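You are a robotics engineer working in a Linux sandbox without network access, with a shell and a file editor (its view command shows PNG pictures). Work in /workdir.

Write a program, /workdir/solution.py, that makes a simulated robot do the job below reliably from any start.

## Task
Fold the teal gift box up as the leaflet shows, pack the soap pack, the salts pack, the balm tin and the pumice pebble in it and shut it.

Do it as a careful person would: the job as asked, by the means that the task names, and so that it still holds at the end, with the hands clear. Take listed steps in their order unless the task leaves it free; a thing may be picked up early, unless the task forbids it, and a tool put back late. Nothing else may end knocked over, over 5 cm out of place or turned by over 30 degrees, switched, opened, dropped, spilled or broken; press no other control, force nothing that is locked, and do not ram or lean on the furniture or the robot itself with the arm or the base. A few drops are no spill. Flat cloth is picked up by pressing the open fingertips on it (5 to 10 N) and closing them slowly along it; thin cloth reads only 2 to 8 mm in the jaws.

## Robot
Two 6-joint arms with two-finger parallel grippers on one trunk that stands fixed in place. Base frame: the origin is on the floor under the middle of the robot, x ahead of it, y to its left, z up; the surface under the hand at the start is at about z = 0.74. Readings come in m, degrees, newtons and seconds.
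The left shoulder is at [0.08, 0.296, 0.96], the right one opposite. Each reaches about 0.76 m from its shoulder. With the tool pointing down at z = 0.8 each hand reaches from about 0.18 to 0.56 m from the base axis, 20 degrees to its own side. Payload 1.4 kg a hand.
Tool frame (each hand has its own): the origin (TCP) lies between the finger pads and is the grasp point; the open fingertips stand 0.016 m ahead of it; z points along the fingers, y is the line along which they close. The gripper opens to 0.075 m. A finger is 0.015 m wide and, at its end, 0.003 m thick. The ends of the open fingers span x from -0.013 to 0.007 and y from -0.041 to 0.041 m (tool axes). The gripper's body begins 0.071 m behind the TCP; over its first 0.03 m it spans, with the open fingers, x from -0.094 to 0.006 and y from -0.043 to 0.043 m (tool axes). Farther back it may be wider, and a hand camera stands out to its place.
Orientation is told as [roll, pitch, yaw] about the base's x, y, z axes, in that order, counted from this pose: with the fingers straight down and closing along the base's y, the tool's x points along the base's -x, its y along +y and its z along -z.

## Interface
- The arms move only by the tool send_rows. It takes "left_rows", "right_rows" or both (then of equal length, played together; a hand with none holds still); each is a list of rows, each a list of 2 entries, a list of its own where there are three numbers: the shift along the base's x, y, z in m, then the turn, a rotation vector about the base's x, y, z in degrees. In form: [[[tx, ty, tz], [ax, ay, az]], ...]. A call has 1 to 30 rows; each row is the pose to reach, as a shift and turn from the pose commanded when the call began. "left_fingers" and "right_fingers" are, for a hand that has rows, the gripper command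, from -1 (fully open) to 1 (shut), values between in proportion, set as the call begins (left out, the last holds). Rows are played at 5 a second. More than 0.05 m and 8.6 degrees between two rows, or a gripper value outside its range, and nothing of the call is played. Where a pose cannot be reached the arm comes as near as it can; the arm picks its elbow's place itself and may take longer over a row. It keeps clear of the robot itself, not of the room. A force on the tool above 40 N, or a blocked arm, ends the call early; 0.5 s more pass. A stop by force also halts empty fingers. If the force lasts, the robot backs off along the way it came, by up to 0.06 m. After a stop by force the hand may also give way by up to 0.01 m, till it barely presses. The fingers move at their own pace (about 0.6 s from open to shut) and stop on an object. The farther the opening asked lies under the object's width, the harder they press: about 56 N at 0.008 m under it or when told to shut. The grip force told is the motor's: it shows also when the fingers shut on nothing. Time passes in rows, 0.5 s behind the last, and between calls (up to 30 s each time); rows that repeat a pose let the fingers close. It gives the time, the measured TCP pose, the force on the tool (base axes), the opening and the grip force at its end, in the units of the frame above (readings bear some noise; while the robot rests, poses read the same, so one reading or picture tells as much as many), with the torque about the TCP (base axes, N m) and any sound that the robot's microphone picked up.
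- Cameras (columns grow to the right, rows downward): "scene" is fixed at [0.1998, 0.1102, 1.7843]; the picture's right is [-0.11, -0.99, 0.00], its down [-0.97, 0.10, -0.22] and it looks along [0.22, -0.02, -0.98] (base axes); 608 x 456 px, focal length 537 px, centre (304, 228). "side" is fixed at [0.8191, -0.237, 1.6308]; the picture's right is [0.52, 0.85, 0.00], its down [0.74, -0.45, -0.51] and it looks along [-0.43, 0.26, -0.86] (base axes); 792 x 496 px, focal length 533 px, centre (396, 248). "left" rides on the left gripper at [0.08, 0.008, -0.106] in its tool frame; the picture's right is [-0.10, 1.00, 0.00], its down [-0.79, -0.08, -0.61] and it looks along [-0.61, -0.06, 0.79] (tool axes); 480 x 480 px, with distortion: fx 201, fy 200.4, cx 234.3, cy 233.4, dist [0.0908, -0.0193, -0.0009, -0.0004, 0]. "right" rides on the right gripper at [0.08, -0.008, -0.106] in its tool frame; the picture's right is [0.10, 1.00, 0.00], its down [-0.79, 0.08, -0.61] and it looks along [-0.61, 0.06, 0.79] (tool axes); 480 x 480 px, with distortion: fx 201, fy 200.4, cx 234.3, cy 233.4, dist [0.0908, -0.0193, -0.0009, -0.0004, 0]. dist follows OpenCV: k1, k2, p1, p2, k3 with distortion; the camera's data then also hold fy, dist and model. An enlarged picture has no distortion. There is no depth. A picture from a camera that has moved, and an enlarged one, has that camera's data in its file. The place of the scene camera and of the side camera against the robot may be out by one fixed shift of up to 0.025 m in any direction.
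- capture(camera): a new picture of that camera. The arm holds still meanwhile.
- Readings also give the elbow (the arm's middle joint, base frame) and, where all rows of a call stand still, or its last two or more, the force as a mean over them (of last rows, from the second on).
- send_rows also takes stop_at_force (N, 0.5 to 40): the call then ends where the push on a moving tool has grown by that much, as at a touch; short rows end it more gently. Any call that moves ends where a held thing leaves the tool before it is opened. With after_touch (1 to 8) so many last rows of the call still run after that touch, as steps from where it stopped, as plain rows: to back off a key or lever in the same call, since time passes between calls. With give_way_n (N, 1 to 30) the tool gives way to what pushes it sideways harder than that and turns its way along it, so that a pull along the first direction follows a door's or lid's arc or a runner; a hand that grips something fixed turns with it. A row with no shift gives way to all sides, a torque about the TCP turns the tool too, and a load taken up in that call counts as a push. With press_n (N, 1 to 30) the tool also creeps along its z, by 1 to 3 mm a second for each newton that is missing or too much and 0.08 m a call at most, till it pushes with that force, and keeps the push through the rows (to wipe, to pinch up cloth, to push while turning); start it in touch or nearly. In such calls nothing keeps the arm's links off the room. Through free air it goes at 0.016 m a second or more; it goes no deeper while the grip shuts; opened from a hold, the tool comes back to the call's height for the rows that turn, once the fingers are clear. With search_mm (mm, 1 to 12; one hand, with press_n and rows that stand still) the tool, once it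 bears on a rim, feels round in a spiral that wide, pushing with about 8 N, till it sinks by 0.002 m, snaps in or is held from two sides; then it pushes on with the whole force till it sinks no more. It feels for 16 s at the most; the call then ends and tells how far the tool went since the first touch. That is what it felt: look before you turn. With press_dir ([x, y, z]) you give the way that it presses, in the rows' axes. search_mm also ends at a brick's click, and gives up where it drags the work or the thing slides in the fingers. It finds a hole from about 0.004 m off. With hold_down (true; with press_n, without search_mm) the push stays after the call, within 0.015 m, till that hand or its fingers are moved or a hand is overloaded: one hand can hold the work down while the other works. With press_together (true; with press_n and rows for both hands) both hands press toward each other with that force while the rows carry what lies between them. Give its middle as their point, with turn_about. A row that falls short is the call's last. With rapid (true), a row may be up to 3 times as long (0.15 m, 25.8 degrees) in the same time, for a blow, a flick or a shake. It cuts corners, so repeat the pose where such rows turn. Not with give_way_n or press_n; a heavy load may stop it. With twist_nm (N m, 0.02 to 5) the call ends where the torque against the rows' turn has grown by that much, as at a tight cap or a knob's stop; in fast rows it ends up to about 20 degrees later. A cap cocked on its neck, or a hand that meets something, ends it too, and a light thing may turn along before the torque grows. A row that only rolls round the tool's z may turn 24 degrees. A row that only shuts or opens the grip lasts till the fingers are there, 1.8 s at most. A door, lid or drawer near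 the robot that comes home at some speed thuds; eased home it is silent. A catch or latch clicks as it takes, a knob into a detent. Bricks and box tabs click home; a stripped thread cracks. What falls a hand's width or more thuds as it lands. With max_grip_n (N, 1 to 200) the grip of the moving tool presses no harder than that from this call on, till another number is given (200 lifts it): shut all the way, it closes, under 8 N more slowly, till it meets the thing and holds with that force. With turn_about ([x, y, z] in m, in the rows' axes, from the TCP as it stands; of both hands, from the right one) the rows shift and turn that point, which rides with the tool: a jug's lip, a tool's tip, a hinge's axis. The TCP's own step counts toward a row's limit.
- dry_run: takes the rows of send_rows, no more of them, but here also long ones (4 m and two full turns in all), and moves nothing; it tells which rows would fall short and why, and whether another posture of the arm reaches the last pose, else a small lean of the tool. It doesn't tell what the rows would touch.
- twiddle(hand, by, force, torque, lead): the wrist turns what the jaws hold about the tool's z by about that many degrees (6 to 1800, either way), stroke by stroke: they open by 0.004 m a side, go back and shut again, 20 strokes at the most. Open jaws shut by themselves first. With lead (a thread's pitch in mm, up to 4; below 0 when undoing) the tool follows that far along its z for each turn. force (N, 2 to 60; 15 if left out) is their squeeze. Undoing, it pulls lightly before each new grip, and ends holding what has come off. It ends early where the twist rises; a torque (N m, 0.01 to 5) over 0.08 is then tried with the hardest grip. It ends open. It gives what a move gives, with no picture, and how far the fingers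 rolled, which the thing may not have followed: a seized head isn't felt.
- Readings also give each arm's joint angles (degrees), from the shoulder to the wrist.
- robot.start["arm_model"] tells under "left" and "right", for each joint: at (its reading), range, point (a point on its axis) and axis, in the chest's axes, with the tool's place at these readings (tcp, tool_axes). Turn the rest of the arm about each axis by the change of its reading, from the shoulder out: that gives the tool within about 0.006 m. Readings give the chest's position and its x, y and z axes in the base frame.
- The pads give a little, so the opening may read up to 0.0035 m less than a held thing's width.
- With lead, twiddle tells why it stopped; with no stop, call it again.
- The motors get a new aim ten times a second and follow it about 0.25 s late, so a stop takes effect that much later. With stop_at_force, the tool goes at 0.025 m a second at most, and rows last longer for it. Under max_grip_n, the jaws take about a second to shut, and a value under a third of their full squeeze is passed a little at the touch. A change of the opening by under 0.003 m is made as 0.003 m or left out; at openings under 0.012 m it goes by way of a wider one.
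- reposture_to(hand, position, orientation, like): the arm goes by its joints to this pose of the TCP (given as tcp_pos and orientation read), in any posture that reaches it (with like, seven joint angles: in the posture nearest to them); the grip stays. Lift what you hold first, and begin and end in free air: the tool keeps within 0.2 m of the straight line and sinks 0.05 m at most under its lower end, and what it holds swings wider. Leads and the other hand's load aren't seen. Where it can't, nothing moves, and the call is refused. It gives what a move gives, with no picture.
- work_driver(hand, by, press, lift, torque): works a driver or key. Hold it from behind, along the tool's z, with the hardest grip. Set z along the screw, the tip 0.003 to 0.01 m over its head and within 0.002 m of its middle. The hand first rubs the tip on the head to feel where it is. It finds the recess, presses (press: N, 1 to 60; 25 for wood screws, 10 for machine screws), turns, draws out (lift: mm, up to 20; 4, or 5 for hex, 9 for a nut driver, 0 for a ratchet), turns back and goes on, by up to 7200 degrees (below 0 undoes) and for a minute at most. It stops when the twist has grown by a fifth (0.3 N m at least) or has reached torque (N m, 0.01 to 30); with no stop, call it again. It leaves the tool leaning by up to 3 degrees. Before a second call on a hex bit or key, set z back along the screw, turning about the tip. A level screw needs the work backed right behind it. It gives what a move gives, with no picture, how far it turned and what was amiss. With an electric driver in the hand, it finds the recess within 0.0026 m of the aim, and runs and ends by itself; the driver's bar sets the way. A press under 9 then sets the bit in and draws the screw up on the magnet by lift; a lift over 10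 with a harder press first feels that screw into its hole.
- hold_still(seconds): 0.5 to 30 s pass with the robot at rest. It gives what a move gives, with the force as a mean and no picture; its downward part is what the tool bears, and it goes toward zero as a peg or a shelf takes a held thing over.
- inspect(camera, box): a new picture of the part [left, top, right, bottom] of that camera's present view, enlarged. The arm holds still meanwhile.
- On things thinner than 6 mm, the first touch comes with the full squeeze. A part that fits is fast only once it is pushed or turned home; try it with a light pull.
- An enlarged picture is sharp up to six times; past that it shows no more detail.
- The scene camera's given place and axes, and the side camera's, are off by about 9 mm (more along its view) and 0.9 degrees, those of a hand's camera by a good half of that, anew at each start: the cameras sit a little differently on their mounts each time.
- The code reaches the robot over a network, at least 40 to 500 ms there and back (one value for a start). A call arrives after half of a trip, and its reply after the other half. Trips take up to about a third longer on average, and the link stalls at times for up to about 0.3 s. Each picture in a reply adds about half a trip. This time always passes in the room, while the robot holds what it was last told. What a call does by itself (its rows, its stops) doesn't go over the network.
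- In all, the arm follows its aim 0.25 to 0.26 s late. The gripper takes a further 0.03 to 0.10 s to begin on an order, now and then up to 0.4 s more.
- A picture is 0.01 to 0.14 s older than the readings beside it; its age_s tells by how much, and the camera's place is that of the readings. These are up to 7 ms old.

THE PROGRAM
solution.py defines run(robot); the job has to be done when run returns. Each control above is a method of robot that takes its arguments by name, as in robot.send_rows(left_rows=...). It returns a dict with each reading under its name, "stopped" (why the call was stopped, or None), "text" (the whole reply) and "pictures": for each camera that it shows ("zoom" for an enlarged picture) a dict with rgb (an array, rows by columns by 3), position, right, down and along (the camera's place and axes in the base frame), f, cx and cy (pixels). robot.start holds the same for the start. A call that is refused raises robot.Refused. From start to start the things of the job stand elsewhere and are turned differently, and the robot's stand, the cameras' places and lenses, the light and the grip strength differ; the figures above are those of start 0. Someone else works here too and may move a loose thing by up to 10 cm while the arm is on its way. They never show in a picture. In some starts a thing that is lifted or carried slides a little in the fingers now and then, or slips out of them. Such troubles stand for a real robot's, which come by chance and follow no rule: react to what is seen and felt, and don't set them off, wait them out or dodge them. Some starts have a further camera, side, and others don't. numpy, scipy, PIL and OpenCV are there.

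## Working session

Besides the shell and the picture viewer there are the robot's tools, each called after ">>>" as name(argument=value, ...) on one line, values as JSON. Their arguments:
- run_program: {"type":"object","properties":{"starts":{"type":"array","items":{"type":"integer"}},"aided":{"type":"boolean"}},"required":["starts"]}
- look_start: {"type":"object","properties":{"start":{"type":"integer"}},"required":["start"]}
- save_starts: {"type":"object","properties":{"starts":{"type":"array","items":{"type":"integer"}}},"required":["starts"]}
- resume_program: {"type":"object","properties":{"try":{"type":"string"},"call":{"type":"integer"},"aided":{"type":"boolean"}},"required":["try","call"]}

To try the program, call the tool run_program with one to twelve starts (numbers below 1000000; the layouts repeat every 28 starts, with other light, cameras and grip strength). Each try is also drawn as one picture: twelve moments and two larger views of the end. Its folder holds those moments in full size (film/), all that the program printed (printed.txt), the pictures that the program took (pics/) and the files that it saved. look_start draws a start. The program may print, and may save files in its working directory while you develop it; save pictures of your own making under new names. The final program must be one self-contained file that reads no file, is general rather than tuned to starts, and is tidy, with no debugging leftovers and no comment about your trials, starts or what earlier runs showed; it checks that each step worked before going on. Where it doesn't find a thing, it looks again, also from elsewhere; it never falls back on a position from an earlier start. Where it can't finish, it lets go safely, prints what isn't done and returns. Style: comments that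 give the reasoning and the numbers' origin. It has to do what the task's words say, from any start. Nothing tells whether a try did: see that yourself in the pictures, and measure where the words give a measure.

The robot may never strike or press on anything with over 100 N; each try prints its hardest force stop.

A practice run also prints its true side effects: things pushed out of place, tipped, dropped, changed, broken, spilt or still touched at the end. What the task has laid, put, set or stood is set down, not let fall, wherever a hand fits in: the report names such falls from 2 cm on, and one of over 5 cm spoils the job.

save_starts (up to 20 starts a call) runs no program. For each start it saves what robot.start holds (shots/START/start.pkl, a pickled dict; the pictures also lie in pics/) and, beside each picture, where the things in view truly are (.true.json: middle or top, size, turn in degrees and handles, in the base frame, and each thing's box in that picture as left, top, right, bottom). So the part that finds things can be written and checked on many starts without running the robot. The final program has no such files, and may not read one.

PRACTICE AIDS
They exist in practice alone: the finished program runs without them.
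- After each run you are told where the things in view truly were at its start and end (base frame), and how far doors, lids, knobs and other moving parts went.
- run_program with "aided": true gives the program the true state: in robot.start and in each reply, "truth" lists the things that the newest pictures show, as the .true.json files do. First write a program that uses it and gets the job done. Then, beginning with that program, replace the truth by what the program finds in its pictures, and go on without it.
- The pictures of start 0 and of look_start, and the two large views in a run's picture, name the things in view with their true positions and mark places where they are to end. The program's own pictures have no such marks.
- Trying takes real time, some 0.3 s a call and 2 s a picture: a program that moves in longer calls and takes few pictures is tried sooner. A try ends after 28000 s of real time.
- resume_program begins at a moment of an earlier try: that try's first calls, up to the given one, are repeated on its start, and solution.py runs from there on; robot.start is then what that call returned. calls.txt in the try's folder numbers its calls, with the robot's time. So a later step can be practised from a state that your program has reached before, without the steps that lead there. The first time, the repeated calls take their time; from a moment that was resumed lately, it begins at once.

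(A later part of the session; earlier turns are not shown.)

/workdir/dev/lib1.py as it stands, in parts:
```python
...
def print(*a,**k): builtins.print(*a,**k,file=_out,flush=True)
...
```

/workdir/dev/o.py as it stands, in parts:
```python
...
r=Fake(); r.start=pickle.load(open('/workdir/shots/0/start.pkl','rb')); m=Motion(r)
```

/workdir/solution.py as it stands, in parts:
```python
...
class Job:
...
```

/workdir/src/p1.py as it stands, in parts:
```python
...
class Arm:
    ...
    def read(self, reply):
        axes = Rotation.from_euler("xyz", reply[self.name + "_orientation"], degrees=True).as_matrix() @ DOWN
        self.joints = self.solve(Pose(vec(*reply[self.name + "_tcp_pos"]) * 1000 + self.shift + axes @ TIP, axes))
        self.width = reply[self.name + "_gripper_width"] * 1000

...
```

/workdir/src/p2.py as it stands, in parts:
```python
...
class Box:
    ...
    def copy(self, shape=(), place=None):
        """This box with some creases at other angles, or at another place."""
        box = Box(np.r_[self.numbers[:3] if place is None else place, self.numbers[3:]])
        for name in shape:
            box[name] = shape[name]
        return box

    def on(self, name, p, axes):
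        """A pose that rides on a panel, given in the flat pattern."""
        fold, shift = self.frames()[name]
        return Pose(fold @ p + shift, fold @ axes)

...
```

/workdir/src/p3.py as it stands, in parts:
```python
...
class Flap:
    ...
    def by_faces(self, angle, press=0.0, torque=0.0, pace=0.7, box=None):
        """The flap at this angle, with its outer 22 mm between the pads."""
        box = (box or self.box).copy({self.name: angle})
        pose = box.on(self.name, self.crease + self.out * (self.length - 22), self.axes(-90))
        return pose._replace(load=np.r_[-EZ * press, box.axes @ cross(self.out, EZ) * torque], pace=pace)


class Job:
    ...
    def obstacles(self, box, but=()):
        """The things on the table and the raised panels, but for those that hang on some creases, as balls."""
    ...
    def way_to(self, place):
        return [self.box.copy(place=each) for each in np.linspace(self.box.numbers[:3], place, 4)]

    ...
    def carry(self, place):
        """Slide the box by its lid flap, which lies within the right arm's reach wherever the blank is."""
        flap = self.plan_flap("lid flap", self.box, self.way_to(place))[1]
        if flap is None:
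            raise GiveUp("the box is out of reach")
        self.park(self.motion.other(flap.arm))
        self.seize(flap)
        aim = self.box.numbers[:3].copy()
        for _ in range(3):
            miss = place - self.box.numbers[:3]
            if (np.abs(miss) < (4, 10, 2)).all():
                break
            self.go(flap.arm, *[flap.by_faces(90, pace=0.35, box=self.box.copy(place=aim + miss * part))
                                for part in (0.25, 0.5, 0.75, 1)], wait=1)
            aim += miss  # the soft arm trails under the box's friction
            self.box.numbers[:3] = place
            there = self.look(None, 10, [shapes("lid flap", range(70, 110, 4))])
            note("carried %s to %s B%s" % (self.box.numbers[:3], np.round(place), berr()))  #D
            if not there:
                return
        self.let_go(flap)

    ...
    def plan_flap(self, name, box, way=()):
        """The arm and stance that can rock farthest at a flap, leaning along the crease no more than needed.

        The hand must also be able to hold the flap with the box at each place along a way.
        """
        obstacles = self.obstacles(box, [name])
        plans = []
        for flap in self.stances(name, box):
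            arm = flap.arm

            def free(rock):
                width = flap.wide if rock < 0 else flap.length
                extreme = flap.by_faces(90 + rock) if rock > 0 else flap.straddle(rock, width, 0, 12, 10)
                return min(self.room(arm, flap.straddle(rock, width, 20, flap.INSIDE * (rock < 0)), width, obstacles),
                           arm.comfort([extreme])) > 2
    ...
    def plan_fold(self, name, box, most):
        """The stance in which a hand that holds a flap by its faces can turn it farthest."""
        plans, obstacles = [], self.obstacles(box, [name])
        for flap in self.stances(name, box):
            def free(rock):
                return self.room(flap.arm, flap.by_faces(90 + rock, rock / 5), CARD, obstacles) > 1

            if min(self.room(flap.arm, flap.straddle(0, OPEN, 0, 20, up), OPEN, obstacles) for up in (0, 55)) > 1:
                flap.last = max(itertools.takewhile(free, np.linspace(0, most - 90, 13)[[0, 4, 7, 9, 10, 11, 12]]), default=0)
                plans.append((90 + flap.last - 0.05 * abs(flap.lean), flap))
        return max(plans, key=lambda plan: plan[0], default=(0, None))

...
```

```bash
cd /workdir && cat dev/dbg.py dev/main.py dev/f.py b.sh o.sh ff.sh last.sh
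```

```text
VERBOSE=False
np.set_printoptions(precision=1,suppress=True,linewidth=200)
def truebox(r):
    T={t['name']:t for t in r.get('truth') or []}; b=T.get('teal gift box')
    an={k[14:].replace('left','far').replace('right','near').replace('lid wing','wing'):t['now'] for k,t in T.items() if 'now' in t}
    return (vec(b['centre'][0]*1000,b['centre'][1]*1000,b['yaw']%360-180) if b else None),an
def overlay(v,box):
    im=v.rgb.astype('u1').copy(); im[v.free==0]=im[v.free==0]*[1,.8,.8]+[0,0,30]
    for p in v.edges(box)[2]: cv2.circle(im,tuple(p.round().astype(int).tolist()),1,(255,0,0),-1)
    return im[...,::-1]
import sys,builtins,pickle,base64,traceback,os
G={'out':None,'n':0,'last':None,'an':{},'tb':None,'T':{}}
def log(*a):
    if G['out'] is None: G['out']=open('out.txt','w')
    builtins.print(*a,file=G['out'],flush=True)
AB={n:''.join(w[0] for w in n.split()) for n in CREASES}; AB['far wing']='fW'; AB['near wing']='nW'
def angs(box=None):
    box=box or G['job'].box
    return ' '.join('%s%s/%.0f'%(AB[n],'%.0f'%G['an'][n] if n in G['an'] else '?',box[n]) for n in CREASES if (abs(G['an'].get(n,0))>2 or abs(box[n])>3) and G.setdefault('pr',{}).get(n)!=(k:=(round(G['an'].get(n,0)/3),round(box[n]/3))) and not G['pr'].update({n:k}))
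def note(s,on=True):
    if on and G['last']: log(G['n'],s,angs())
def tip(f,tag):
    a=f.arm; P=a.pose; b=f.box; y=P.R[:,1]@b.axes; y*=np.sign(y@f.out); I=b.from_base(P.p)-y*a.width/2-f.crease-[0,0,1.5]
    note('%s w%.0f g%.0f t%.0f I(%.0f %.0f)%s'%(tag,a.width,G['last'][a.name+'_gripper_force'],np.degrees(np.arcsin(y[2])),I@f.out,I[2],' B%s'%berr() if tag=='free' else ''))
def where(a,tag):
    b=G['job'].box; note('%s %s p%s e%s w%.1f g%.0f F%s B%s'%(tag,a.name[0],b.from_base(a.pose.p).round().astype(int),((a.pose.p-a.goal.p)@b.axes).round().astype(int),a.width,G['last'][a.name+'_gripper_force'],(vec(*G['last'][a.name+'_contact_force'])@b.axes).round().astype(int),None if G['tb'] is None else (G['tb']-b.numbers[:3]).round().astype(int)))
def keep(vs,job): cv2.imwrite('v%03d.jpg'%G['n'],np.hstack([cv2.resize(o:=overlay(v,job.box),(o.shape[1]*480//o.shape[0],480),interpolation=cv2.INTER_AREA) for v in vs]))
def berr(): return None if G['tb'] is None else (G['tb']-G['job'].box.numbers[:3]).round().astype(int)
def seen(f): note('things '+' '.join('%s%s'%(n[:2],(np.r_[t.place[:2]-vec(*G['T'][n]['centre'][:2])*1000,(t.yaw-G['T'][n]['yaw']+90)%180-90] if n in G['T'] else np.r_[t.place[:2],t.yaw]).round().astype(int)) for n,t in f.items()))
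def snap(p=(0,0,25),size=400,cam=None):
    cams=G['cams']; cam=cam or ('side' if 'side' in cams else 'scene'); c=cams[cam]; d=G['job'].box.to_base(vec(*p))/1000-c['position']; z=d@c['along']
    u=d@c['right']/z*c['f']+c['cx']; v=d@c['down']/z*c['f']+c['cy']; k=size/2000/z*c['f']
    try: cv2.imwrite('s%03d.jpg'%G['n'],G['spy'].inspect(camera=cam,box=[int(b) for b in (max(0,u-k),max(0,v-k*.7),min(2*c['cx'],u+k),min(2*c['cy'],v+k*.7))])['pictures']['zoom']['rgb'][...,::-1])
    except Exception as e: log('snap',e)
def track_log(tracks):
    with open('track.txt','a') as f:
        for a in tracks: builtins.print([x.name for x in traceback.extract_stack() if x.name not in('go','move','play','track_log')][-1],G['n'],a.side,abs(a.load).sum(),*np.r_[a.aim,a.command-a.aim,a.joints-a.aim,a.sense].round(2),file=f)
class Spy:
    def __init__(s,r): s._r=r; s.start=r.start; s.Refused=r.Refused
    def __getattr__(s,k):
        if k.startswith('_'): raise AttributeError(k)
        def g(**kw):
            G['n']+=1; r=getattr(s._r,k)(**kw)
            if r.get('truth'):
                tb,an=truebox(r); G['an']=an; G['tb']=tb; G['T'].update({t['name']:t for t in r['truth']})
            if k=='send_rows':
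                G['last']=r
                for l in r['text'].split('\n'):
                    if not l.startswith(('left_','right_','chest','clock','truth','stops so')) and 'joints allow' not in l: log('  >>',G['n'],l.replace('(the readings are from after the stop)','').replace('; the commanded pose is now the measured one','').replace('approached as far as the arm can','').replace('the force on the tool passed its limit at','').replace('stopped in ','').replace(' hand)',')').replace('the held thing left the tool','lost').replace('the arm would meet','').replace('the arm was ','')[:110])
            return r
        return g
def mark(name):
    j=G['job']; S=j.sight
    d=dict(n=G['n'],cams=G['cams'],state=S.state,cov=S.cov,mounts=S.mounts,tm=S.told_mounts,bent=S.bent,arms=[{k:v for k,v in a.__dict__.items() if k not in('offset','shift')} for a in j.arms],job={k:v for k,v in j.__dict__.items() if k not in('motion','left','right','arms','sight','box')},last={k:v for k,v in G['last'].items() if k not in('truth','text','pictures')})
    d['job']['things']={n:tuple(t) for n,t in j.things.items()}
    pickle.dump(d,open(f'mark_{name}.pkl','wb')); log('MARK',name,G['n'],'T%.0f'%G['last']['clock'])
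def restore(d,spy):
    spy.start=dict(d['last'],pictures={k:dict(c,rgb=np.zeros(c['shape'],'u1')) for k,c in d['cams'].items()}); j=G['job']=Job(spy); S=j.sight
    S.state[:]=d['state']; S.cov=d['cov']; S.mounts=d['mounts']; S.told_mounts=d.get('tm'); S.bent=d.get('bent',set()); j.__dict__.update(d['job']); G.update(n=d['n'],cams=d['cams'],last=d['last'])
    j.things={n:Sighting(*t) for n,t in j.things.items()}
    for a,x in zip(j.arms,d['arms']): a.__dict__.update(x)
    return j
def run(robot):
    spy=G['spy']=Spy(robot)
    if 'STATE' in globals(): j=restore(pickle.loads(base64.b64decode(STATE)),spy)
    else:
        j=G['job']=Job(spy); G['last']=robot.start; G['cams']={n:dict({k:v for k,v in c.items() if k!='rgb'},shape=c['rgb'].shape) for n,c in robot.start['pictures'].items()}
    try: main(j)
    except Exception: log(traceback.format_exc()[-500:] if sys.exc_info()[0]!=GiveUp else 'GIVEUP %s'%sys.exc_info()[1])
def main(j):
    steps=dict(a=lambda:(j.find_blank(),j.survey()),b=lambda:j.fold_flap('far side',150,True),c=lambda:j.fold_flap('near side',150,True),
      d=lambda:[j.turn_ear(e+' front ear',146) for e in('far','near')],e=lambda:[j.turn_ear(e+' back ear',157) for e in('far','near')],f=lambda:j.start_flap('inner wall'),g=j.roll_front,
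      h=lambda:j.lift_lid(88,0),i=lambda:j.flatten('far wing',166),j=lambda:j.flatten('near wing',166),k=lambda:j.flatten('lid flap',174),l=j.pack_all,m=j.shut)
    for k,f in steps.items():
        if getattr(j,'done','')<k<=LAST: f(); j.done=k; mark(k)
LAST='z'
# offline kinematic run: python3 dev/f.py START...   (no physics, no pictures)
exec(open('/workdir/dev/o.py').read()); exec(open('/workdir/dev/main.py').read())
import json
def log(*a): print(*a)
VERBOSE=V='-v' in sys.argv
def note(s,on=True):
    if on and (V or s.startswith(('route','hold'))): print('  ',s)
tip=where=snap=mark=keep=seen=lambda *a,**k:None
def play(self,tracks,width=None,squeeze=200,wait=0):
    for a,t in tracks.items():
        sl=min(a.slack(q) for q,_ in t); cl=min(a.clearance(q+a.wound(q,l),a.width,self.other(a).present_balls()) for q,l in t[::2])
        if sl<-1 or cl<-3: print('   !!',[f.name+':%d'%f.lineno for f in traceback.extract_stack() if f.name not in('go','move','play','main','<module>')],'slack %.0f clear %.0f'%(sl,cl))
        a.joints=a.aim=a.command=t[-1][0]; a.load=t[-1][1]
        if width is not None: a.width=max(width,48 if squeeze==GENTLE and width==0 else 2.5)
    G['t']+=(len(t)+wait)/5+.8; return True
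Motion.play=play
def look(self,arm,slid=0,moved=()):
    who=traceback.extract_stack()[-2].name; up=sys._getframe(2).f_locals
    for sh in moved:
        for n in sh[0]:
            self.box[n]={'pry':30,'let_go':4 if n=='back wall' else .56*up.get('most',85),'turn_ear':.56*G.get('top',0) if 'ear' in n else 84,'flatten':98}.get(who,sh[len(sh)//2][n])
    return True
Job.dwell=lambda s:None; Sight.take=lambda *a:None; Sight.update=lambda *a:None
def find_things(*a): return G['job'].things
_r=Job.roll_front
def rf(s):
    _r(s)
    for n in('front wall','wall top','inner wall','far side','near side','far front ear','near front ear'): s.box[n]=90
Job.roll_front=rf
_c=Job.carry
def carry(s,p): G['cs']=G.get('cs','')+' %s%s'%(sys._getframe(1).f_locals.get('what'),tuple(p)); _c(s,p)
Job.carry=carry; Job.look=look; Job.bite=lambda s,f,p:(f.dip,0)
for s in [int(a) for a in sys.argv[1:] if a.isdigit()]:
    r.start=pickle.load(open(f'shots/{s}/start.pkl','rb')); j=G['job']=Job(r); T={}; G['t']=0; G['packed']=set(); G['cs']=''
    for cam in('scene','side','left','right'):
        for k in (s,s+28):
            if os.path.exists(f:=f'shots/{k}/pics/000_{cam}.true.json'): T.update({t['name']:t for t in json.load(open(f))['things']})
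    def fb():
        j.park(*j.arms); j.box.numbers[:3]=truebox({'truth':T.values()})[0]; j.back=j.box.numbers[0]+215; j.edge={0:202,1:213,5:257,6:270,7:255,13:205,14:267,15:319,22:258,25:309}.get(s,j.box.numbers[0]-185-s%4*15)
    def sv(): j.things={n:Sighting(0,vec(*T[n]['centre'][:2],.74)*1000,T[n]['yaw']) for n in THINGS if n in T and n not in G['packed']}
    j.find_blank=fb; j.survey=sv
    try: main(j); print(s,'ok',j.edge,j.box.numbers[:3],'T%.0f'%G['t'],G.pop('cs',''))
    except GiveUp as e: print(s,'GIVEUP',e,j.edge,j.box.numbers[:3])
cd /workdir; cat src/p[0-9].py dev/dbg.py dev/${M:-main}.py > solution.py; echo "LAST=\"${L:-z}\"" >> solution.py
if [ -n "$1" ]; then echo "STATE='$(base64 -w0 runs/$1/mark_$2.pkl)'" >> solution.py; grep "MARK $2 " runs/$1/out.txt; fi
python3 -m py_compile solution.py
cd /workdir/runs; n=$(ls | sort -V | tail -1 | cut -c1-3); for d in ${n}_*; do echo "== $d"; sed -n "/${1:-.}/,\$p" $d/out.txt | tr -s ' ' | grep -Ev "${2:-XXXX}"; done
cd /workdir; export OPENBLAS_NUM_THREADS=1; (python3 dev/f.py $(seq 0 ${1:-1} 13) > /tmp/f1 2>&1 & python3 dev/f.py $(seq 14 ${1:-1} 27) > /tmp/f2 2>&1; wait); cat /tmp/f1 /tmp/f2 | tr -s ' ' | tr -d "'" | cut -c1-170 > /tmp/f; grep -E '^[0-9]+ ' /tmp/f; grep -vE '^[0-9]+ ' /tmp/f | sed 's/slack.*//' | sort | uniq -c | sort -rn | head -20
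ls -d /workdir/runs/* | sort -V | tail -1
```

```bash
cd /workdir && cat dev/o.py && cat > dev/w1.py <<'EOF'
exec(open('/workdir/dev/o.py').read())
r.start=pickle.load(open('shots/0/start.pkl','rb')); j=Job(r); j.edge=202; j.back=620
j.box.numbers[:3]=405,50,-6
for n in('front wall','wall top','inner wall','far side','near side','far front ear','near front ear','far back ear','near back ear'): j.box[n]=90
j.box['back wall']=4; j.box['lid flap']=47
import time
for name in('far wing','near wing','lid flap'):
    t=time.time()
    m,f=j.plan_flap(name,j.box); print(name,m,f and (f.arm.name,f.crease,f.facing,f.lean,f.last),time.time()-t)
    j.box[name]=30
    m,f=j.plan_fold(name,j.box,124); print(name,m,f and (f.arm.name,f.crease,f.facing,f.lean,f.last),time.time()-t)
    j.box[name]=98
EOF
python3 dev/w1.py
```

```text
import pickle,time,sys,os
for f in ('src/p1','src/p2','src/p3','dev/dbg'):
    if os.path.exists(f'/workdir/{f}.py'): exec(compile(open(f'/workdir/{f}.py').read(),f'/workdir/{f}.py','exec'))
class Fake: pass
r=Fake(); r.start=pickle.load(open('/workdir/shots/0/start.pkl','rb')); m=Motion(r)
far wing 4.12807389238915 ('right', array([  97. , -260. ,    1.5]), array([ 0., -1.,  0.]), 0, 0) 0.09708261489868164
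far wing 124.0 ('right', array([  97. , -220. ,    1.5]), array([ 0., -1.,  0.]), 0, np.float64(34.0)) 0.2582590579986572
near wing 4.0253498926381726 ('right', array([ -97. , -220. ,    1.5]), array([-0., -1.,  0.]), 0, 0) 0.07570028305053711
near wing 124.0 ('right', array([ -97. , -260. ,    1.5]), array([ 0.,  1., -0.]), 0, np.float64(34.0)) 0.24820566177368164
lid flap 3.9060404918267295 ('right', array([   0. , -312.6,    1.5]), array([-1.,  0.,  0.]), 0, 0) 0.0712432861328125
lid flap 124.0 ('right', array([   0. , -312.6,    1.5]), array([-1.,  0.,  0.]), 0, np.float64(34.0)) 0.20258450508117676
```

```bash
cd /workdir && python3 - <<'EOF'
import re
s=open('src/p2.py').read()
s=s.replace('''    def on(self, name, p, axes):
        """A pose that rides''','''    def pressed(self, place=None):
        """This box as it is under a hand that works on the lid: with the lid down on the table."""
        return self.copy({"back wall": 0, "lid": 0}, place)

    def on(self, name, p, axes):
        """A pose that rides''')
open('src/p2.py','w').write(s)
s=open('src/p3.py').read()
s=s.replace('box = (box or self.box).copy({self.name: angle})','box = (box or self.box.pressed()).copy({self.name: angle})')
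s=s.replace('return [self.box.copy(place=each) for each in','return [self.box.pressed(each) for each in')
s=s.replace('box=self.box.copy(place=aim + miss * part))','box=self.box.pressed(aim + miss * part))')
s=s.replace('''        obstacles = self.obstacles(box, [name])
        plans = []''','''        obstacles = self.obstacles(box.pressed(), [name])
        plans = []''')
s=s.replace('''        plans, obstacles = [], self.obstacles(box, [name])
        for flap in''','''        plans, obstacles = [], self.obstacles(box.pressed(), [name])
        for flap in''')
open('src/p3.py','w').write(s)
EOF
python3 dev/w1.py; time python3 dev/f.py 0 -v | cut -c1-200
```

```text
far wing 62.5 ('right', array([  97. , -220. ,    1.5]), array([ 0., -1.,  0.]), 0, 60) 0.20236539840698242
far wing 124.0 ('right', array([  97. , -220. ,    1.5]), array([ 0., -1.,  0.]), 0, np.float64(34.0)) 0.3443915843963623
near wing 58.0 ('right', array([ -97. , -220. ,    1.5]), array([-0., -1.,  0.]), 0, 45) 0.07979631423950195
near wing 124.0 ('right', array([ -97. , -260. ,    1.5]), array([ 0.,  1., -0.]), 0, np.float64(34.0)) 0.21747350692749023
lid flap 62.5 ('right', array([ -40. , -312.6,    1.5]), array([-1.,  0.,  0.]), 0, 60) 0.12344694137573242
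lid flap 124.0 ('right', array([   0. , -312.6,    1.5]), array([-1.,  0.,  0.]), 0, np.float64(34.0)) 0.2473752498626709
   flap far side left c[101.5   0. ] f[-0.  1.] lean 0 0..60
   flap far side left c[101.5   0. ] f[-0.  1.] lean 0 0..60
   free BNone
   flap near side left c[-101.5   50. ] f[0. 1.] lean 0 0..50
   flap near side left c[-101.5   50. ] f[0. 1.] lean 12 0..60
   free BNone
   ear far front ear left [1, 0] top 146
   hold right [ -60. -220.] z[ 0.  0. -1.] x[0. 1. 0.] 25
   ear BNone
   ear near front ear left [1, 0] top 88
   hold right [ -60. -220.] z[ 0.  0. -1.] x[0. 1. 0.] 25
   ear BNone
   ear near front ear left [-1, -15] top 146
   ear BNone
   flap lid flap right c[ -40.  -312.6] f[-1.  0.] lean 0 0..60
   carried [406.  85.  -6.] to [406  85  -6] BNone
   free BNone
   ear far back ear right [1, -15] top 136
   hold left [-60. 170.] z[ 0.  0. -1.] x[-0.9  0.5  0. ] 25
   ear BNone
   ear far back ear left [1, -15] top 157
   ear BNone
   ear near back ear left [-1, 0] top 157
   hold right [  60. -275.] z[ 0.  0. -1.] x[-1.  0.  0.] 25
   ear BNone
   flap inner wall left c[  0.  146.5] f[-1. -0.] lean -12 0..55
   hold right [-20. -20.] z[ 0.1  0.6 -0.8] x[-0.5 -0.6 -0.6] 24
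   flap inner wall left c[-15.  146.5] f[-1. -0.] lean 0 0..40
   hold left [-30. -20.] z[ 0.  -0.3 -1. ] x[-0.9  0.5 -0.1] 25
   flap lid flap right c[ -30.  -312.6] f[-1.  0.] lean 28 0..40
   free BNone
   flap far wing right c[  97. -220.] f[ 0. -1.] lean 0 0..60
   flap far wing right c[  97. -220.] f[ 0. -1.] lean 0 0..34
   free BNone
   flattened BNone
   flap near wing right c[ -97. -220.] f[-0. -1.] lean 0 0..45
   flap near wing right c[ -97. -260.] f[-0. -1.] lean 0 0..34
   free BNone
   flattened BNone
   flap lid flap right c[   0.  -312.6] f[-1.  0.] lean 0 0..34
   free BNone
   flattened BNone
   pack balm tin 7.324644538039411
   pack salts pack 5.460211848499897
   pack pumice pebble 2.7193961049892645
   !! ['pack_all:781', 'pack:758'] slack 38 clear -57
   !! ['pack_all:781', 'pack:763'] slack 40 clear -51
   !! ['pack_all:781', 'pack:766'] slack 49 clear -30
   !! ['pack_all:781', 'pack:767'] slack 38 clear -30
   pack soap pack 0.4731100458566446
   route left 6
   !! ['pack_all:781', 'pack:745', 'pick:722', 'travel:133'] slack 0 clear -51
   !! ['pack_all:781', 'pack:758'] slack 24 clear -55
   !! ['pack_all:781', 'pack:763'] slack 26 clear -59
   !! ['pack_all:781', 'pack:766'] slack 35 clear -59
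   !! ['pack_all:781', 'pack:767'] slack 25 clear -58
   route left -2
   !! ['shut:666', 'suit:267', 'carry:31', 'carry:275', 'park:148', 'travel:133'] slack 14 clear -55
   flap lid flap right c[ -40.  -312.6] f[-1.  0.] lean 0 0..55
   carried [406.  50.  -6.] to [406  50  -6] BNone
   free BNone
0 ok 202 [406.  50.  -6.] T655  far back ear(406, 85, -6) lid(406, 50, -6)
real	0m9.829s
user	0m9.949s
sys	0m0.044s
```

```bash
cd /workdir && sed -i 's/def sv(): j.things=/def sv(): j.stand_clear(); j.things=/' dev/f.py && python3 dev/f.py 0 && L=g ./b.sh
```

```text
0 ok 202 [406.  50.  -6.] T668  far back ear(406, 85, -6) lid(406, 50, -6)
```

>>> run_program(starts=[0,5,16,22], aided=true)

```text
start 0: the program ran to its end; ended at 228 s after 116 calls; force stops 3, the hardest at 40 N; side effects: none; picture: runs/053_start0/film.png
truly, at the start (base frame, m): teal gift box middle [0.386, 0.062, 0.741], turned -159.0 degrees; soap pack middle [0.326, 0.433, 0.751], turned -120.0 degrees; teal gift box inside top [0.387, 0.061, 0.743], turned -159.0 degrees; salts pack middle [0.531, -0.302, 0.751], turned -141.0 degrees; balm tin middle [0.316, -0.292, 0.75], turned 1.0 degrees; pumice pebble middle [0.446, 0.416, 0.751], turned 67.0 degrees; teal gift box inner wall middle [0.325, 0.221, 0.741], turned to 0.0 degrees (shut 90.0, open 0.0); teal gift box right back ear middle [0.311, -0.091, 0.741], turned to 0.0 degrees (shut 90.0, open 0.0); teal gift box wall top middle [0.335, 0.196, 0.741], turned to -0.0 degrees (shut 90.0, open 0.0); teal gift box front wall middle [0.344, 0.17, 0.741], turned to -0.0 degrees (shut 90.0, open 0.0); teal gift box right lid wing middle [0.361, -0.194, 0.741], turned to 0.0 degrees (shut 90.0, open 0.0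); teal gift box back wall middle [0.428, -0.046, 0.741], turned to -0.0 degrees (shut 90.0, open 0.0); teal gift box right side middle [0.269, 0.017, 0.741], turned to 0.0 degrees (shut 90.0, open 0.0); teal gift box left front ear middle [0.461, 0.217, 0.741], turned to -0.0 degrees (shut 90.0, open 0.0); teal gift box right front ear middle [0.227, 0.126, 0.741], turned to -0.0 degrees (shut 90.0, open 0.0); teal gift box lid middle [0.468, -0.149, 0.741], turned to 0.0 degrees (shut 90.0, open 0.0)
truly, at the end (base frame, m): teal gift box middle [0.394, 0.058, 0.742], turned -160.0 degrees; soap pack middle [0.326, 0.433, 0.751], turned -120.0 degrees; teal gift box inside top [0.395, 0.056, 0.743], turned -160.0 degrees; salts pack middle [0.531, -0.302, 0.751], turned -142.0 degrees; balm tin middle [0.316, -0.292, 0.75], turned 1.0 degrees; pumice pebble middle [0.446, 0.416, 0.751], turned 67.0 degrees; teal gift box right side middle [0.277, 0.015, 0.747], turned to 13.9 degrees (shut 90.0, open 0.0); teal gift box right front ear middle [0.237, 0.126, 0.748], turned to 0.6 degrees (shut 90.0, open 0.0); teal gift box front wall middle [0.355, 0.167, 0.742], turned to 0.3 degrees (shut 90.0, open 0.0); teal gift box wall top middle [0.346, 0.192, 0.742], turned to -0.0 degrees (shut 90.0, open 0.0); teal gift box right back ear middle [0.316, -0.093, 0.747], turned to 0.0 degrees (shut 90.0, open 0.0); teal gift box inner wall middle [0.337, 0.218, 0.742], turned to -0.0 degrees (shut 90.0, open 0.0); teal gift box back wall middle [0.434, -0.051, 0.742], turned to -0.0 degrees (shut 90.0, open 0.0); teal gift box left side middle [0.49, 0.092, 0.766], turned to 89.5 degrees (shut 90.0, open 0.0); teal gift box left front ear middle [0.461, 0.204, 0.765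], turned to -20.6 degrees (shut 90.0, open 0.0); teal gift box left back ear middle [0.538, -0.011, 0.765], turned to -21.2 degrees (shut 90.0, open 0.0)
truly, parts that move: teal gift box inner wall turns from 90 (shut) to 0 (open) degrees: 0 at the start, 0 to 0 on the way, -0 at the end; teal gift box right back ear turns from 90 (shut) to 0 (open) degrees: 0 at the start, 0 to 0 on the way, 0 at the end; teal gift box wall top turns from 90 (shut) to 0 (open) degrees: -0 at the start, -0 to -0 on the way, -0 at the end; teal gift box front wall turns from 90 (shut) to 0 (open) degrees: -0 at the start, -0 to 0.8 on the way, 0.3 at the end; teal gift box right lid wing turns from 90 (shut) to 0 (open) degrees: 0 at the start, 0 to 0.1 on the way, 0.1 at the end; teal gift box back wall turns from 90 (shut) to 0 (open) degrees: -0 at the start, -1 to -0 on the way, -0 at the end; teal gift box right side turns from 90 (shut) to 0 (open) degrees: 0 at the start, 0 to 21.4 on the way, 13.9 at the end; teal gift box left front ear turns from 90 (shut) to 0 (open) degrees: -0 at the start, -40.3 to -0 on the way, -20.6 at the end

start 5: the program ran to its end; ended at 103 s after 71 calls; force stops 0; side effects: none; picture: runs/053_start5/film.png
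truly, at the start (base frame, m): teal gift box middle [0.491, 0.063, 0.741], turned 160.0 degrees; soap pack middle [0.351, 0.33, 0.751], turned -59.0 degrees; teal gift box inside top [0.49, 0.061, 0.743], turned 160.0 degrees; salts pack middle [0.509, -0.359, 0.751], turned -1.0 degrees; balm tin middle [0.416, -0.412, 0.75], turned 127.0 degrees; pumice pebble middle [0.503, 0.363, 0.751], turned -136.0 degrees; teal gift box right lid wing middle [0.305, -0.114, 0.741], turned to 0.0 degrees (shut 90.0, open 0.0); teal gift box lid middle [0.415, -0.15, 0.741], turned to 0.0 degrees (shut 90.0, open 0.0); teal gift box right back ear middle [0.334, -0.003, 0.741], turned to 0.0 degrees (shut 90.0, open 0.0); teal gift box lid flap middle [0.379, -0.25, 0.741], turned to 0.0 degrees (shut 90.0, open 0.0); teal gift box right side middle [0.373, 0.105, 0.741], turned to 0.0 degrees (shut 90.0, open 0.0); teal gift box back wall middle [0.452, -0.046, 0.741], turned to -0.0 degrees (shut 90.0, open 0.0); teal gift box right front ear middle [0.412, 0.216, 0.741], turned to -0.0 degrees (shut 90.0, open 0.0); teal gift box left lid wing middle [0.523, -0.192, 0.741], turned to 0.0 degrees (shut 90.0, open 0.0); teal gift box front wall middle [0.53, 0.172, 0.741], turned to -0.0 degrees (shut 90.0, open 0.0); teal gift box left back ear middle [0.57, -0.088, 0.741], turned to 0.0 degrees (shut 90.0, open 0.0)
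truly, at the end (base frame, m): teal gift box middle [0.507, 0.122, 0.742], turned 161.0 degrees; soap pack middle [0.351, 0.33, 0.751], turned -59.0 degrees; teal gift box inside top [0.506, 0.121, 0.743], turned 161.0 degrees; salts pack middle [0.509, -0.359, 0.751], turned -1.0 degrees; balm tin middle [0.416, -0.412, 0.75], turned 127.0 degrees; pumice pebble middle [0.503, 0.363, 0.751], turned -136.0 degrees; teal gift box lid flap middle [0.399, -0.188, 0.753], turned to 36.5 degrees (shut 90.0, open 0.0); teal gift box lid middle [0.433, -0.092, 0.741], turned to 0.0 degrees (shut 90.0, open 0.0); teal gift box right lid wing middle [0.322, -0.057, 0.742], turned to 0.1 degrees (shut 90.0, open 0.0); teal gift box left lid wing middle [0.541, -0.133, 0.742], turned to 0.0 degrees (shut 90.0, open 0.0); teal gift box back wall middle [0.469, 0.013, 0.742], turned to -0.0 degrees (shut 90.0, open 0.0); teal gift box right back ear middle [0.351, 0.054, 0.742], turned to 0.1 degrees (shut 90.0, open 0.0); teal gift box left back ear middle [0.588, -0.028, 0.742], turned to 0.0 degrees (shut 90.0, open 0.0); teal gift box right front ear middle [0.427, 0.274, 0.742], turned to -0.0 degrees (shut 90.0, open 0.0); teal gift box right side middle [0.388, 0.163, 0.742], turned to 0.0 degrees (shut 90.0, open 0.0); teal gift box left side middle [0.626, 0.081, 0.742], turned to 0.0 degrees (shut 90.0, open 0.0)
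truly, parts that move: teal gift box right lid wing turns from 90 (shut) to 0 (open) degrees: 0 at the start, 0 to 0.1 on the way, 0.1 at the end; teal gift box lid turns from 90 (shut) to 0 (open) degrees: 0 at the start, 0 to 0 on the way, 0 at the end; teal gift box right back ear turns from 90 (shut) to 0 (open) degrees: 0 at the start, 0 to 0.1 on the way, 0.1 at the end; teal gift box lid flap turns from 90 (shut) to 0 (open) degrees: 0 at the start, 0 to 74.4 on the way, 36.5 at the end; teal gift box right side turns from 90 (shut) to 0 (open) degrees: 0 at the start, 0 to 0 on the way, 0 at the end; teal gift box back wall turns from 90 (shut) to 0 (open) degrees: -0 at the start, -0 to -0 on the way, -0 at the end; teal gift box right front ear turns from 90 (shut) to 0 (open) degrees: -0 at the start, -0 to -0 on the way, -0 at the end; teal gift box left lid wing turns from 90 (shut) to 0 (open) degrees: 0 at the start, 0 to 0 on the way, 0 at the end

start 16: the program ran to its end; ended at 240 s after 113 calls; force stops 0; side effects: none; picture: runs/053_start16/film.png
truly, at the start (base frame, m): teal gift box middle [0.427, 0.098, 0.741], turned 172.0 degrees; soap pack middle [0.433, 0.443, 0.751], turned -97.0 degrees; teal gift box inside top [0.427, 0.097, 0.743], turned 172.0 degrees; salts pack middle [0.536, -0.265, 0.751], turned 126.0 degrees; balm tin middle [0.386, -0.313, 0.75], turned -168.0 degrees; pumice pebble middle [0.523, 0.4, 0.751], turned -26.0 degrees; teal gift box right front ear middle [0.318, 0.231, 0.741], turned to -0.0 degrees (shut 90.0, open 0.0); teal gift box right lid wing middle [0.282, -0.114, 0.741], turned to 0.0 degrees (shut 90.0, open 0.0); teal gift box lid middle [0.398, -0.126, 0.741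], turned to 0.0 degrees (shut 90.0, open 0.0); teal gift box right back ear middle [0.288, 0.0, 0.741], turned to 0.0 degrees (shut 90.0, open 0.0); teal gift box back wall middle [0.412, -0.017, 0.741], turned to -0.0 degrees (shut 90.0, open 0.0); teal gift box right side middle [0.303, 0.115, 0.741], turned to 0.0 degrees (shut 90.0, open 0.0); teal gift box front wall middle [0.442, 0.213, 0.741], turned to -0.0 degrees (shut 90.0, open 0.0); teal gift box wall top middle [0.446, 0.24, 0.741], turned to -0.0 degrees (shut 90.0, open 0.0); teal gift box inner wall middle [0.449, 0.267, 0.741], turned to 0.0 degrees (shut 90.0, open 0.0); teal gift box lid flap middle [0.384, -0.231, 0.741], turned to 0.0 degrees (shut 90.0, open 0.0)
truly, at the end (base frame, m): teal gift box middle [0.389, 0.162, 0.742], turned 177.0 degrees; soap pack middle [0.433, 0.443, 0.751], turned -97.0 degrees; teal gift box inside top [0.389, 0.16, 0.743], turned 177.0 degrees; salts pack middle [0.536, -0.265, 0.751], turned 126.0 degrees; balm tin middle [0.386, -0.313, 0.75], turned -168.0 degrees; pumice pebble middle [0.523, 0.4, 0.751], turned -26.0 degrees; teal gift box lid flap middle [0.372, -0.166, 0.753], turned to 36.4 degrees (shut 90.0, open 0.0); teal gift box lid middle [0.378, -0.064, 0.741], turned to 0.0 degrees (shut 90.0, open 0.0); teal gift box right lid wing middle [0.262, -0.061, 0.742], turned to 0.2 degrees (shut 90.0, open 0.0); teal gift box left lid wing middle [0.493, -0.073, 0.742], turned to 0.1 degrees (shut 90.0, open 0.0); teal gift box back wall middle [0.383, 0.047, 0.741], turned to 0.0 degrees (shut 90.0, open 0.0); teal gift box right back ear middle [0.258, 0.054, 0.742], turned to 0.2 degrees (shut 90.0, open 0.0); teal gift box left back ear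 middle [0.494, 0.043, 0.765], turned to -19.3 degrees (shut 90.0, open 0.0); teal gift box inner wall middle [0.398, 0.332, 0.742], turned to 0.0 degrees (shut 90.0, open 0.0); teal gift box right front ear middle [0.27, 0.286, 0.742], turned to 0.8 degrees (shut 90.0, open 0.0); teal gift box wall top middle [0.397, 0.305, 0.741], turned to 0.0 degrees (shut 90.0, open 0.0)
truly, parts that move: teal gift box right front ear turns from 90 (shut) to 0 (open) degrees: -0 at the start, -0 to 0.9 on the way, 0.8 at the end; teal gift box right lid wing turns from 90 (shut) to 0 (open) degrees: 0 at the start, 0 to 0.2 on the way, 0.2 at the end; teal gift box lid turns from 90 (shut) to 0 (open) degrees: 0 at the start, -0.1 to 0.3 on the way, 0 at the end; teal gift box right back ear turns from 90 (shut) to 0 (open) degrees: 0 at the start, 0 to 0.2 on the way, 0.2 at the end; teal gift box back wall turns from 90 (shut) to 0 (open) degrees: -0 at the start, -0 to 0.2 on the way, 0 at the end; teal gift box right side turns from 90 (shut) to 0 (open) degrees: 0 at the start, 0 to 0.2 on the way, 0.1 at the end; teal gift box front wall turns from 90 (shut) to 0 (open) degrees: -0 at the start, -0 to 0.1 on the way, -0 at the end; teal gift box wall top turns from 90 (shut) to 0 (open) degrees: -0 at the start, -0 to -0 on the way, 0 at the end

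start 22: the program ran to its end; ended at 114 s after 76 calls; force stops 0; side effects: none; picture: runs/053_start22/film.png
truly, at the start (base frame, m): teal gift box middle [0.43, 0.069, 0.741], turned -173.0 degrees; soap pack middle [0.377, 0.339, 0.751], turned -71.0 degrees; teal gift box inside top [0.43, 0.067, 0.743], turned -173.0 degrees; salts pack middle [0.491, -0.369, 0.751], turned -45.0 degrees; balm tin middle [0.377, -0.358, 0.75], turned -64.0 degrees; pumice pebble middle [0.473, 0.397, 0.751], turned 128.0 degrees; teal gift box right front ear middle [0.29, 0.169, 0.741], turned to -0.0 degrees (shut 90.0, open 0.0); teal gift box right side middle [0.305, 0.053, 0.741], turned to 0.0 degrees (shut 90.0, open 0.0); teal gift box front wall middle [0.415, 0.184, 0.741], turned to -0.0 degrees (shut 90.0, open 0.0); teal gift box wall top middle [0.411, 0.211, 0.741], turned to -0.0 degrees (shut 90.0, open 0.0); teal gift box right back ear middle [0.32, -0.061, 0.741], turned to 0.0 degrees (shut 90.0, open 0.0); teal gift box inner wall middle [0.408, 0.238, 0.741], turned to 0.0 degrees (shut 90.0, open 0.0); teal gift box right lid wing middle [0.344, -0.173, 0.741], turned to 0.0 degrees (shut 90.0, open 0.0); teal gift box back wall middle [0.445, -0.046, 0.741], turned to -0.0 degrees (shut 90.0, open 0.0); teal gift box left front ear middle [0.539, 0.202, 0.741], turned to -0.0 degrees (shut 90.0, open 0.0); teal gift box lid middle [0.459, -0.155, 0.741], turned to 0.0 degrees (shut 90.0, open 0.0)
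truly, at the end (base frame, m): teal gift box middle [0.421, 0.066, 0.742], turned -171.0 degrees; soap pack middle [0.377, 0.339, 0.751], turned -71.0 degrees; teal gift box inside top [0.421, 0.064, 0.743], turned -171.0 degrees; salts pack middle [0.491, -0.369, 0.751], turned -45.0 degrees; balm tin middle [0.377, -0.358, 0.75], turned -64.0 degrees; pumice pebble middle [0.473, 0.397, 0.751], turned 128.0 degrees; teal gift box left front ear middle [0.527, 0.201, 0.742], turned to 0.0 degrees (shut 90.0, open 0.0); teal gift box left side middle [0.545, 0.085, 0.742], turned to 2.1 degrees (shut 90.0, open 0.0); teal gift box front wall middle [0.403, 0.18, 0.742], turned to 0.0 degrees (shut 90.0, open 0.0); teal gift box wall top middle [0.399, 0.207, 0.742], turned to -0.0 degrees (shut 90.0, open 0.0); teal gift box inner wall middle [0.395, 0.234, 0.742], turned to -0.0 degrees (shut 90.0, open 0.0); teal gift box left back ear middle [0.563, -0.028, 0.742], turned to 0.0 degrees (shut 90.0, open 0.0); teal gift box back wall middle [0.439, -0.048, 0.741], turned to -0.0 degrees (shut 90.0, open 0.0); teal gift box right front ear middle [0.279, 0.162, 0.742], turned to 0.0 degrees (shut 90.0, open 0.0); teal gift box right side middle [0.297, 0.046, 0.742], turned to 0.0 degrees (shut 90.0, open 0.0); gift box leaflet middle [0.796, 0.033, 0.873], turned -91.0 degrees
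truly, parts that move: teal gift box right front ear turns from 90 (shut) to 0 (open) degrees: -0 at the start, -0 to -0 on the way, 0 at the end; teal gift box right side turns from 90 (shut) to 0 (open) degrees: 0 at the start, 0 to 0 on the way, 0 at the end; teal gift box front wall turns from 90 (shut) to 0 (open) degrees: -0 at the start, -0 to -0 on the way, 0 at the end; teal gift box wall top turns from 90 (shut) to 0 (open) degrees: -0 at the start, -0 to -0 on the way, -0 at the end; teal gift box right back ear turns from 90 (shut) to 0 (open) degrees: 0 at the start, 0 to 0 on the way, 0 at the end; teal gift box inner wall turns from 90 (shut) to 0 (open) degrees: 0 at the start, 0 to 0 on the way, -0 at the end; teal gift box right lid wing turns from 90 (shut) to 0 (open) degrees: 0 at the start, 0 to 0 on the way, 0 at the end; teal gift box back wall turns from 90 (shut) to 0 (open) degrees: -0 at the start, -0 to -0 on the way, -0 at the end
```

```bash
cd /workdir && ./o.sh . 'things|lost' | cut -c1-150
```

```text
== 053_start0
12 edge 205.0 B[ 5 -3 0] 
MARK a 16 T30
16 flap far side left c[101.5 0. ] f[-0. 1.] lean 0 0..60 
 >> 20 row 4 (left): 40 N 
25 down w74 g0 t-3 I(-19 -4) 
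26 pinch -5.6 slid 4 w64 g8 t1 I(-16 -4) fs5/-0
27 rock w45 g0 t21 I(-15 -4) fs9/-0
33 down w75 g0 t-1 I(-18 -6) fs9/8
34 pinch -1.7 slid -0 w65 g6 t4 I(-19 -4) fs17/8
35 rock w44 g6 t53 I(-9 -9) fs66/8
40 flap far side left c[101.5 0. ] f[-0. 1.] lean 0 0..60 fs35/36
46 up w13 g6 t-2 I(-12 25) fs58/36
47 grasp w3 g14 t-3 I(-13 32) fs86/36
49 over w3 g56 t60 I(-30 11) fs151/36 ffe-40/-0 fbe-41/-0
54 free B[ 5 -3 0] fs90/90 ffe-21/-0 fbe-21/-0
MARK b 54 T125
54 flap near side left c[-101.5 50. ] f[0. 1.] lean 0 0..50 
58 down w74 g0 t-5 I(-19 2) 
59 pinch -5.5 slid 13 w49 g0 t2 I(-6 -1) 
65 down w74 g0 t-3 I(-16 -1) ffe-21/2
66 pinch -4.5 slid 3 w62 g5 t2 I(-13 -2) ns5/-0
67 rock w39 g0 t22 I(-10 -2) ns9/-0
 >> 73 row 9 (left): 40 N 
78 down w75 g0 t0 I(-16 -2) ffe-21/9 ns9/12
79 pinch 0.0 slid -0 w63 g8 t-0 I(-16 -2) 
80 rock w36 g0 t47 I(-11 -1) 
86 down w75 g0 t-0 I(-19 -2) fs90/92 fbe?/6
87 pinch 0.0 slid -0 w64 g8 t-1 I(-19 -2) fbe-21/6
88 rock w35 g0 t46 I(-14 -1) 
94 down w75 g0 t1 I(-18 -2) fbe?/9
95 pinch 0.0 slid -0 w63 g4 t-1 I(-18 -1) 
96 rock w34 g0 t47 I(-11 -1) fbe-21/9 ns11/11
102 down w75 g0 t0 I(-18 -1) fbe?/9
103 pinch 0.0 slid 1 w62 g7 t-1 I(-17 -1) fbe-21/9
104 rock w36 g0 t47 I(-10 -1) 
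110 down w75 g0 t0 I(-17 -1) fbe?/10 ns13/14
111 pinch 0.0 slid 1 w61 g6 t-1 I(-16 -1) 
 >> 112 row 10 (left): 40 N 
112 rock w53 g0 t21 I(-11 1) fbe-21/10 ns21/14
GIVEUP the near side does not come up from the table
== 053_start16
12 edge 249.0 B[10 -5 0] 
MARK a 16 T32
16 flap far side left c[101.5 50. ] f[ 0. -1.] lean 0 0..60 
20 down w75 g0 t-3 I(-7 -2) 
21 pinch -5.5 slid 6 w48 g0 t2 I(-0 -2) 
27 down w74 g0 t-4 I(-11 -3) 
28 pinch -4.7 slid 6 w54 g8 t2 I(-5 -3) fs6/2
29 rock w52 g9 t22 I(-12 -6) fs30/2
35 down w75 g0 t-0 I(-16 -4) fs10/10
36 pinch -0.7 slid 5 w54 g9 t5 I(-10 -4) fs16/10
 >> 37 row 14 (left): blocked
37 rock w42 g4 t54 I(-5 2) fs61/10
41 flap far side left c[101.5 0. ] f[ 0. -1.] lean 0 0..60 fs27/28
47 up w16 g8 t-1 I(-13 21) fs53/28
48 grasp w8 g11 t-2 I(-13 30) fs70/28
52 free B[ 8 -6 1] fs38/39
52 flap far side left c[101.5 0. ] f[ 0. -1.] lean 0 0..60 
58 up w14 g5 t-1 I(-12 22) fs64/39
59 grasp w2 g24 t-2 I(-8 23) fs87/39
61 over w3 g58 t59 I(-30 5) fs150/39 ffe-37/-0 fbe-37/-0
66 free B[ 8 -5 0] fs89/89 ffe-19/0 fbe-19/1
MARK b 66 T156
67 flap lid flap right c[ -40. -312.6] f[-1. 0.] lean 0 0..60 fs?/89
71 down w66 g0 t-4 I(-11 -1) 
72 pinch -5.5 slid 4 w48 g9 t1 I(-7 -2) lf4/-0
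73 rock w46 g9 t21 I(-8 -1) lf30/-0
79 down w67 g1 t-1 I(-13 -4) lf10/8
80 pinch -2.2 slid -1 w54 g8 t3 I(-14 -3) lf17/8
81 rock w36 g8 t53 I(-3 -3) lf68/8
89 up w22 g0 t0 I(-7 19) lf36/35 fbe-19/2
89 grasp w22 g0 t0 I(-7 19) 
93 free B[ 7 -6 0] fbe-19/1
93 flap lid flap right c[ -40. -312.6] f[-1. 0.] lean 0 0..60 
99 up w23 g0 t-0 I(-11 19) 
99 grasp w23 g0 t-0 I(-11 19) 
103 free B[ 7 -5 0] 
103 flap lid flap right c[ -40. -312.6] f[-1. 0.] lean 0 0..60 
109 up w22 g0 t0 I(-9 18) 
109 grasp w22 g0 t0 I(-9 18) 
113 free B[ 7 -5 0] 
GIVEUP the lid flap slips out of the jaws
== 053_start22
12 edge 260.0 B[-1 -6 -1] 
MARK a 16 T28
16 flap far side left c[101.5 50. ] f[-0. 1.] lean -12 0..60 
20 down w74 g0 t-5 I(-15 1) 
21 pinch -5.5 slid 12 w50 g2 t2 I(-3 -1) fs3/-0
27 down w74 g0 t-3 I(-13 -4) 
28 pinch -3.9 slid 3 w58 g8 t3 I(-10 -3) fs6/1
29 rock w38 g0 t22 I(-11 -4) 
35 down w74 g0 t-3 I(-5 -5) 
36 pinch -5.6 slid 3 w51 g0 t2 I(-3 -4) fs2/-0
42 down w74 g0 t-4 I(-10 -2) fs2/2
43 pinch -5.4 slid 7 w50 g8 t2 I(-3 -3) fs6/2
49 down w74 g0 t-4 I(-10 -3) fs2/1
50 pinch -5.7 slid 8 w50 g5 t2 I(-2 -3) fs6/1
56 down w74 g0 t-4 I(-12 -3) fs2/1
57 pinch -5.7 slid 8 w50 g10 t1 I(-4 -4) fs5/1
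63 down w74 g0 t-5 I(-11 -1) fs2/1
64 pinch -5.9 slid 10 w50 g2 t1 I(-2 -3) 
70 down w74 g0 t-4 I(-13 -2) 
71 pinch -5.4 slid 12 w48 g6 t2 I(-1 -3) fs7/1
GIVEUP the far side does not come up from the table
== 053_start5
12 edge 256.0 B[3 2 0] 
MARK a 16 T27
16 flap lid flap right c[ -40. -312.6] f[-1. 0.] lean 0 0..45 
20 down w66 g0 t-3 I(-12 1) 
21 pinch -5.5 slid 3 w51 g8 t2 I(-9 1) lf5/0
22 rock w34 g0 t22 I(-8 2) lf8/0
28 down w66 g0 t-2 I(-17 -1) lf8/8
29 pinch -2.3 slid 10 w46 g9 t5 I(-8 -0) lf18/8
30 rock w36 g16 t44 I(-4 1) lf57/8
38 up w12 g0 t0 I(-6 19) lf27/26
39 grasp w0 g41 t0 I(-0 20) 
43 free B[2 1 0] 
43 flap lid flap right c[ -40. -312.6] f[-1. 0.] lean 0 0..45 
47 down w67 g0 t1 I(-18 1) 
48 pinch 0.0 slid 2 w53 g5 t0 I(-15 1) 
49 rock w33 g9 t44 I(-7 3) lf73/26
57 up w27 g0 t0 I(-11 19) lf36/36
57 grasp w27 g0 t0 I(-11 19) 
61 free B[2 1 0] 
61 flap lid flap right c[ -40. -312.6] f[-1. 0.] lean 0 0..45 
67 up w27 g0 t0 I(-12 18) 
67 grasp w27 g0 t0 I(-12 18) 
71 free B[2 1 0] 
GIVEUP the lid flap slips out of the jaws
```

```bash
cd /workdir && ls runs/049_start5 | head -30 | tr '\n' ' '; cat dev/tr.py; sed -n '/^81 rock/,/^93 free/p' runs/053_start16/out.txt; sed -n '/^41 flap/,/^52 free/p' runs/053_start16/out.txt; grep -n "" runs/053_start22/calls.txt | sed -n 17,23p | cut -c1-200; ls; git log --oneline 2>/dev/null | head
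```

```text
calls.txt film film.png mark_a.pkl mark_b.pkl mark_c.pkl mark_d.pkl mark_e.pkl mark_f.pkl out.txt pics printed.txt s222.jpg s228.jpg s230.jpg s233.jpg s236.jpg s240.jpg solution.py track.txt v019.jpg v027.jpg v036.jpg v044.jpg v048.jpg v052.jpg v056.jpg v064.jpg v072.jpg v079.jpg import numpy as np,sys
np.set_printoptions(precision=1,suppress=True,linewidth=200)
for l in open(f'/workdir/runs/{sys.argv[1]}/track.txt'):
    l=l.split(); a=np.array(l[1:],float)
    if int(sys.argv[2])<=a[0]<=int(sys.argv[3]): print(l[0][:6],l[1],'aim',a[4:7],'cmd',a[10:13],'err',a[16:19])
81 rock w36 g8 t53 I(-3 -3) lf68/8
89 up w22 g0 t0 I(-7 19) lf36/35 fbe-19/2
89 grasp w22 g0 t0 I(-7 19) 
93 free B[ 7 -6  0] fbe-19/1
41 flap far side left c[101.5   0. ] f[ 0. -1.] lean 0 0..60 fs27/28
47 up w16 g8 t-1 I(-13 21) fs53/28
48 grasp w8 g11 t-2 I(-13 30) fs70/28
52 free B[ 8 -6  1] fs38/39
17:17 34.0 s send_rows
18:18 34.2 s inspect
19:19 34.4 s capture
20:20 36.7 s send_rows
21:21 40.2 s send_rows
22:22 41.4 s send_rows
23:23 42.5 s send_rows
__pycache__
b.sh
b1.sh
dev
ff.sh
geo.py
last.sh
mont.py
o.sh
pics
runs
shots
solution.py
src
start0
summ.py
```

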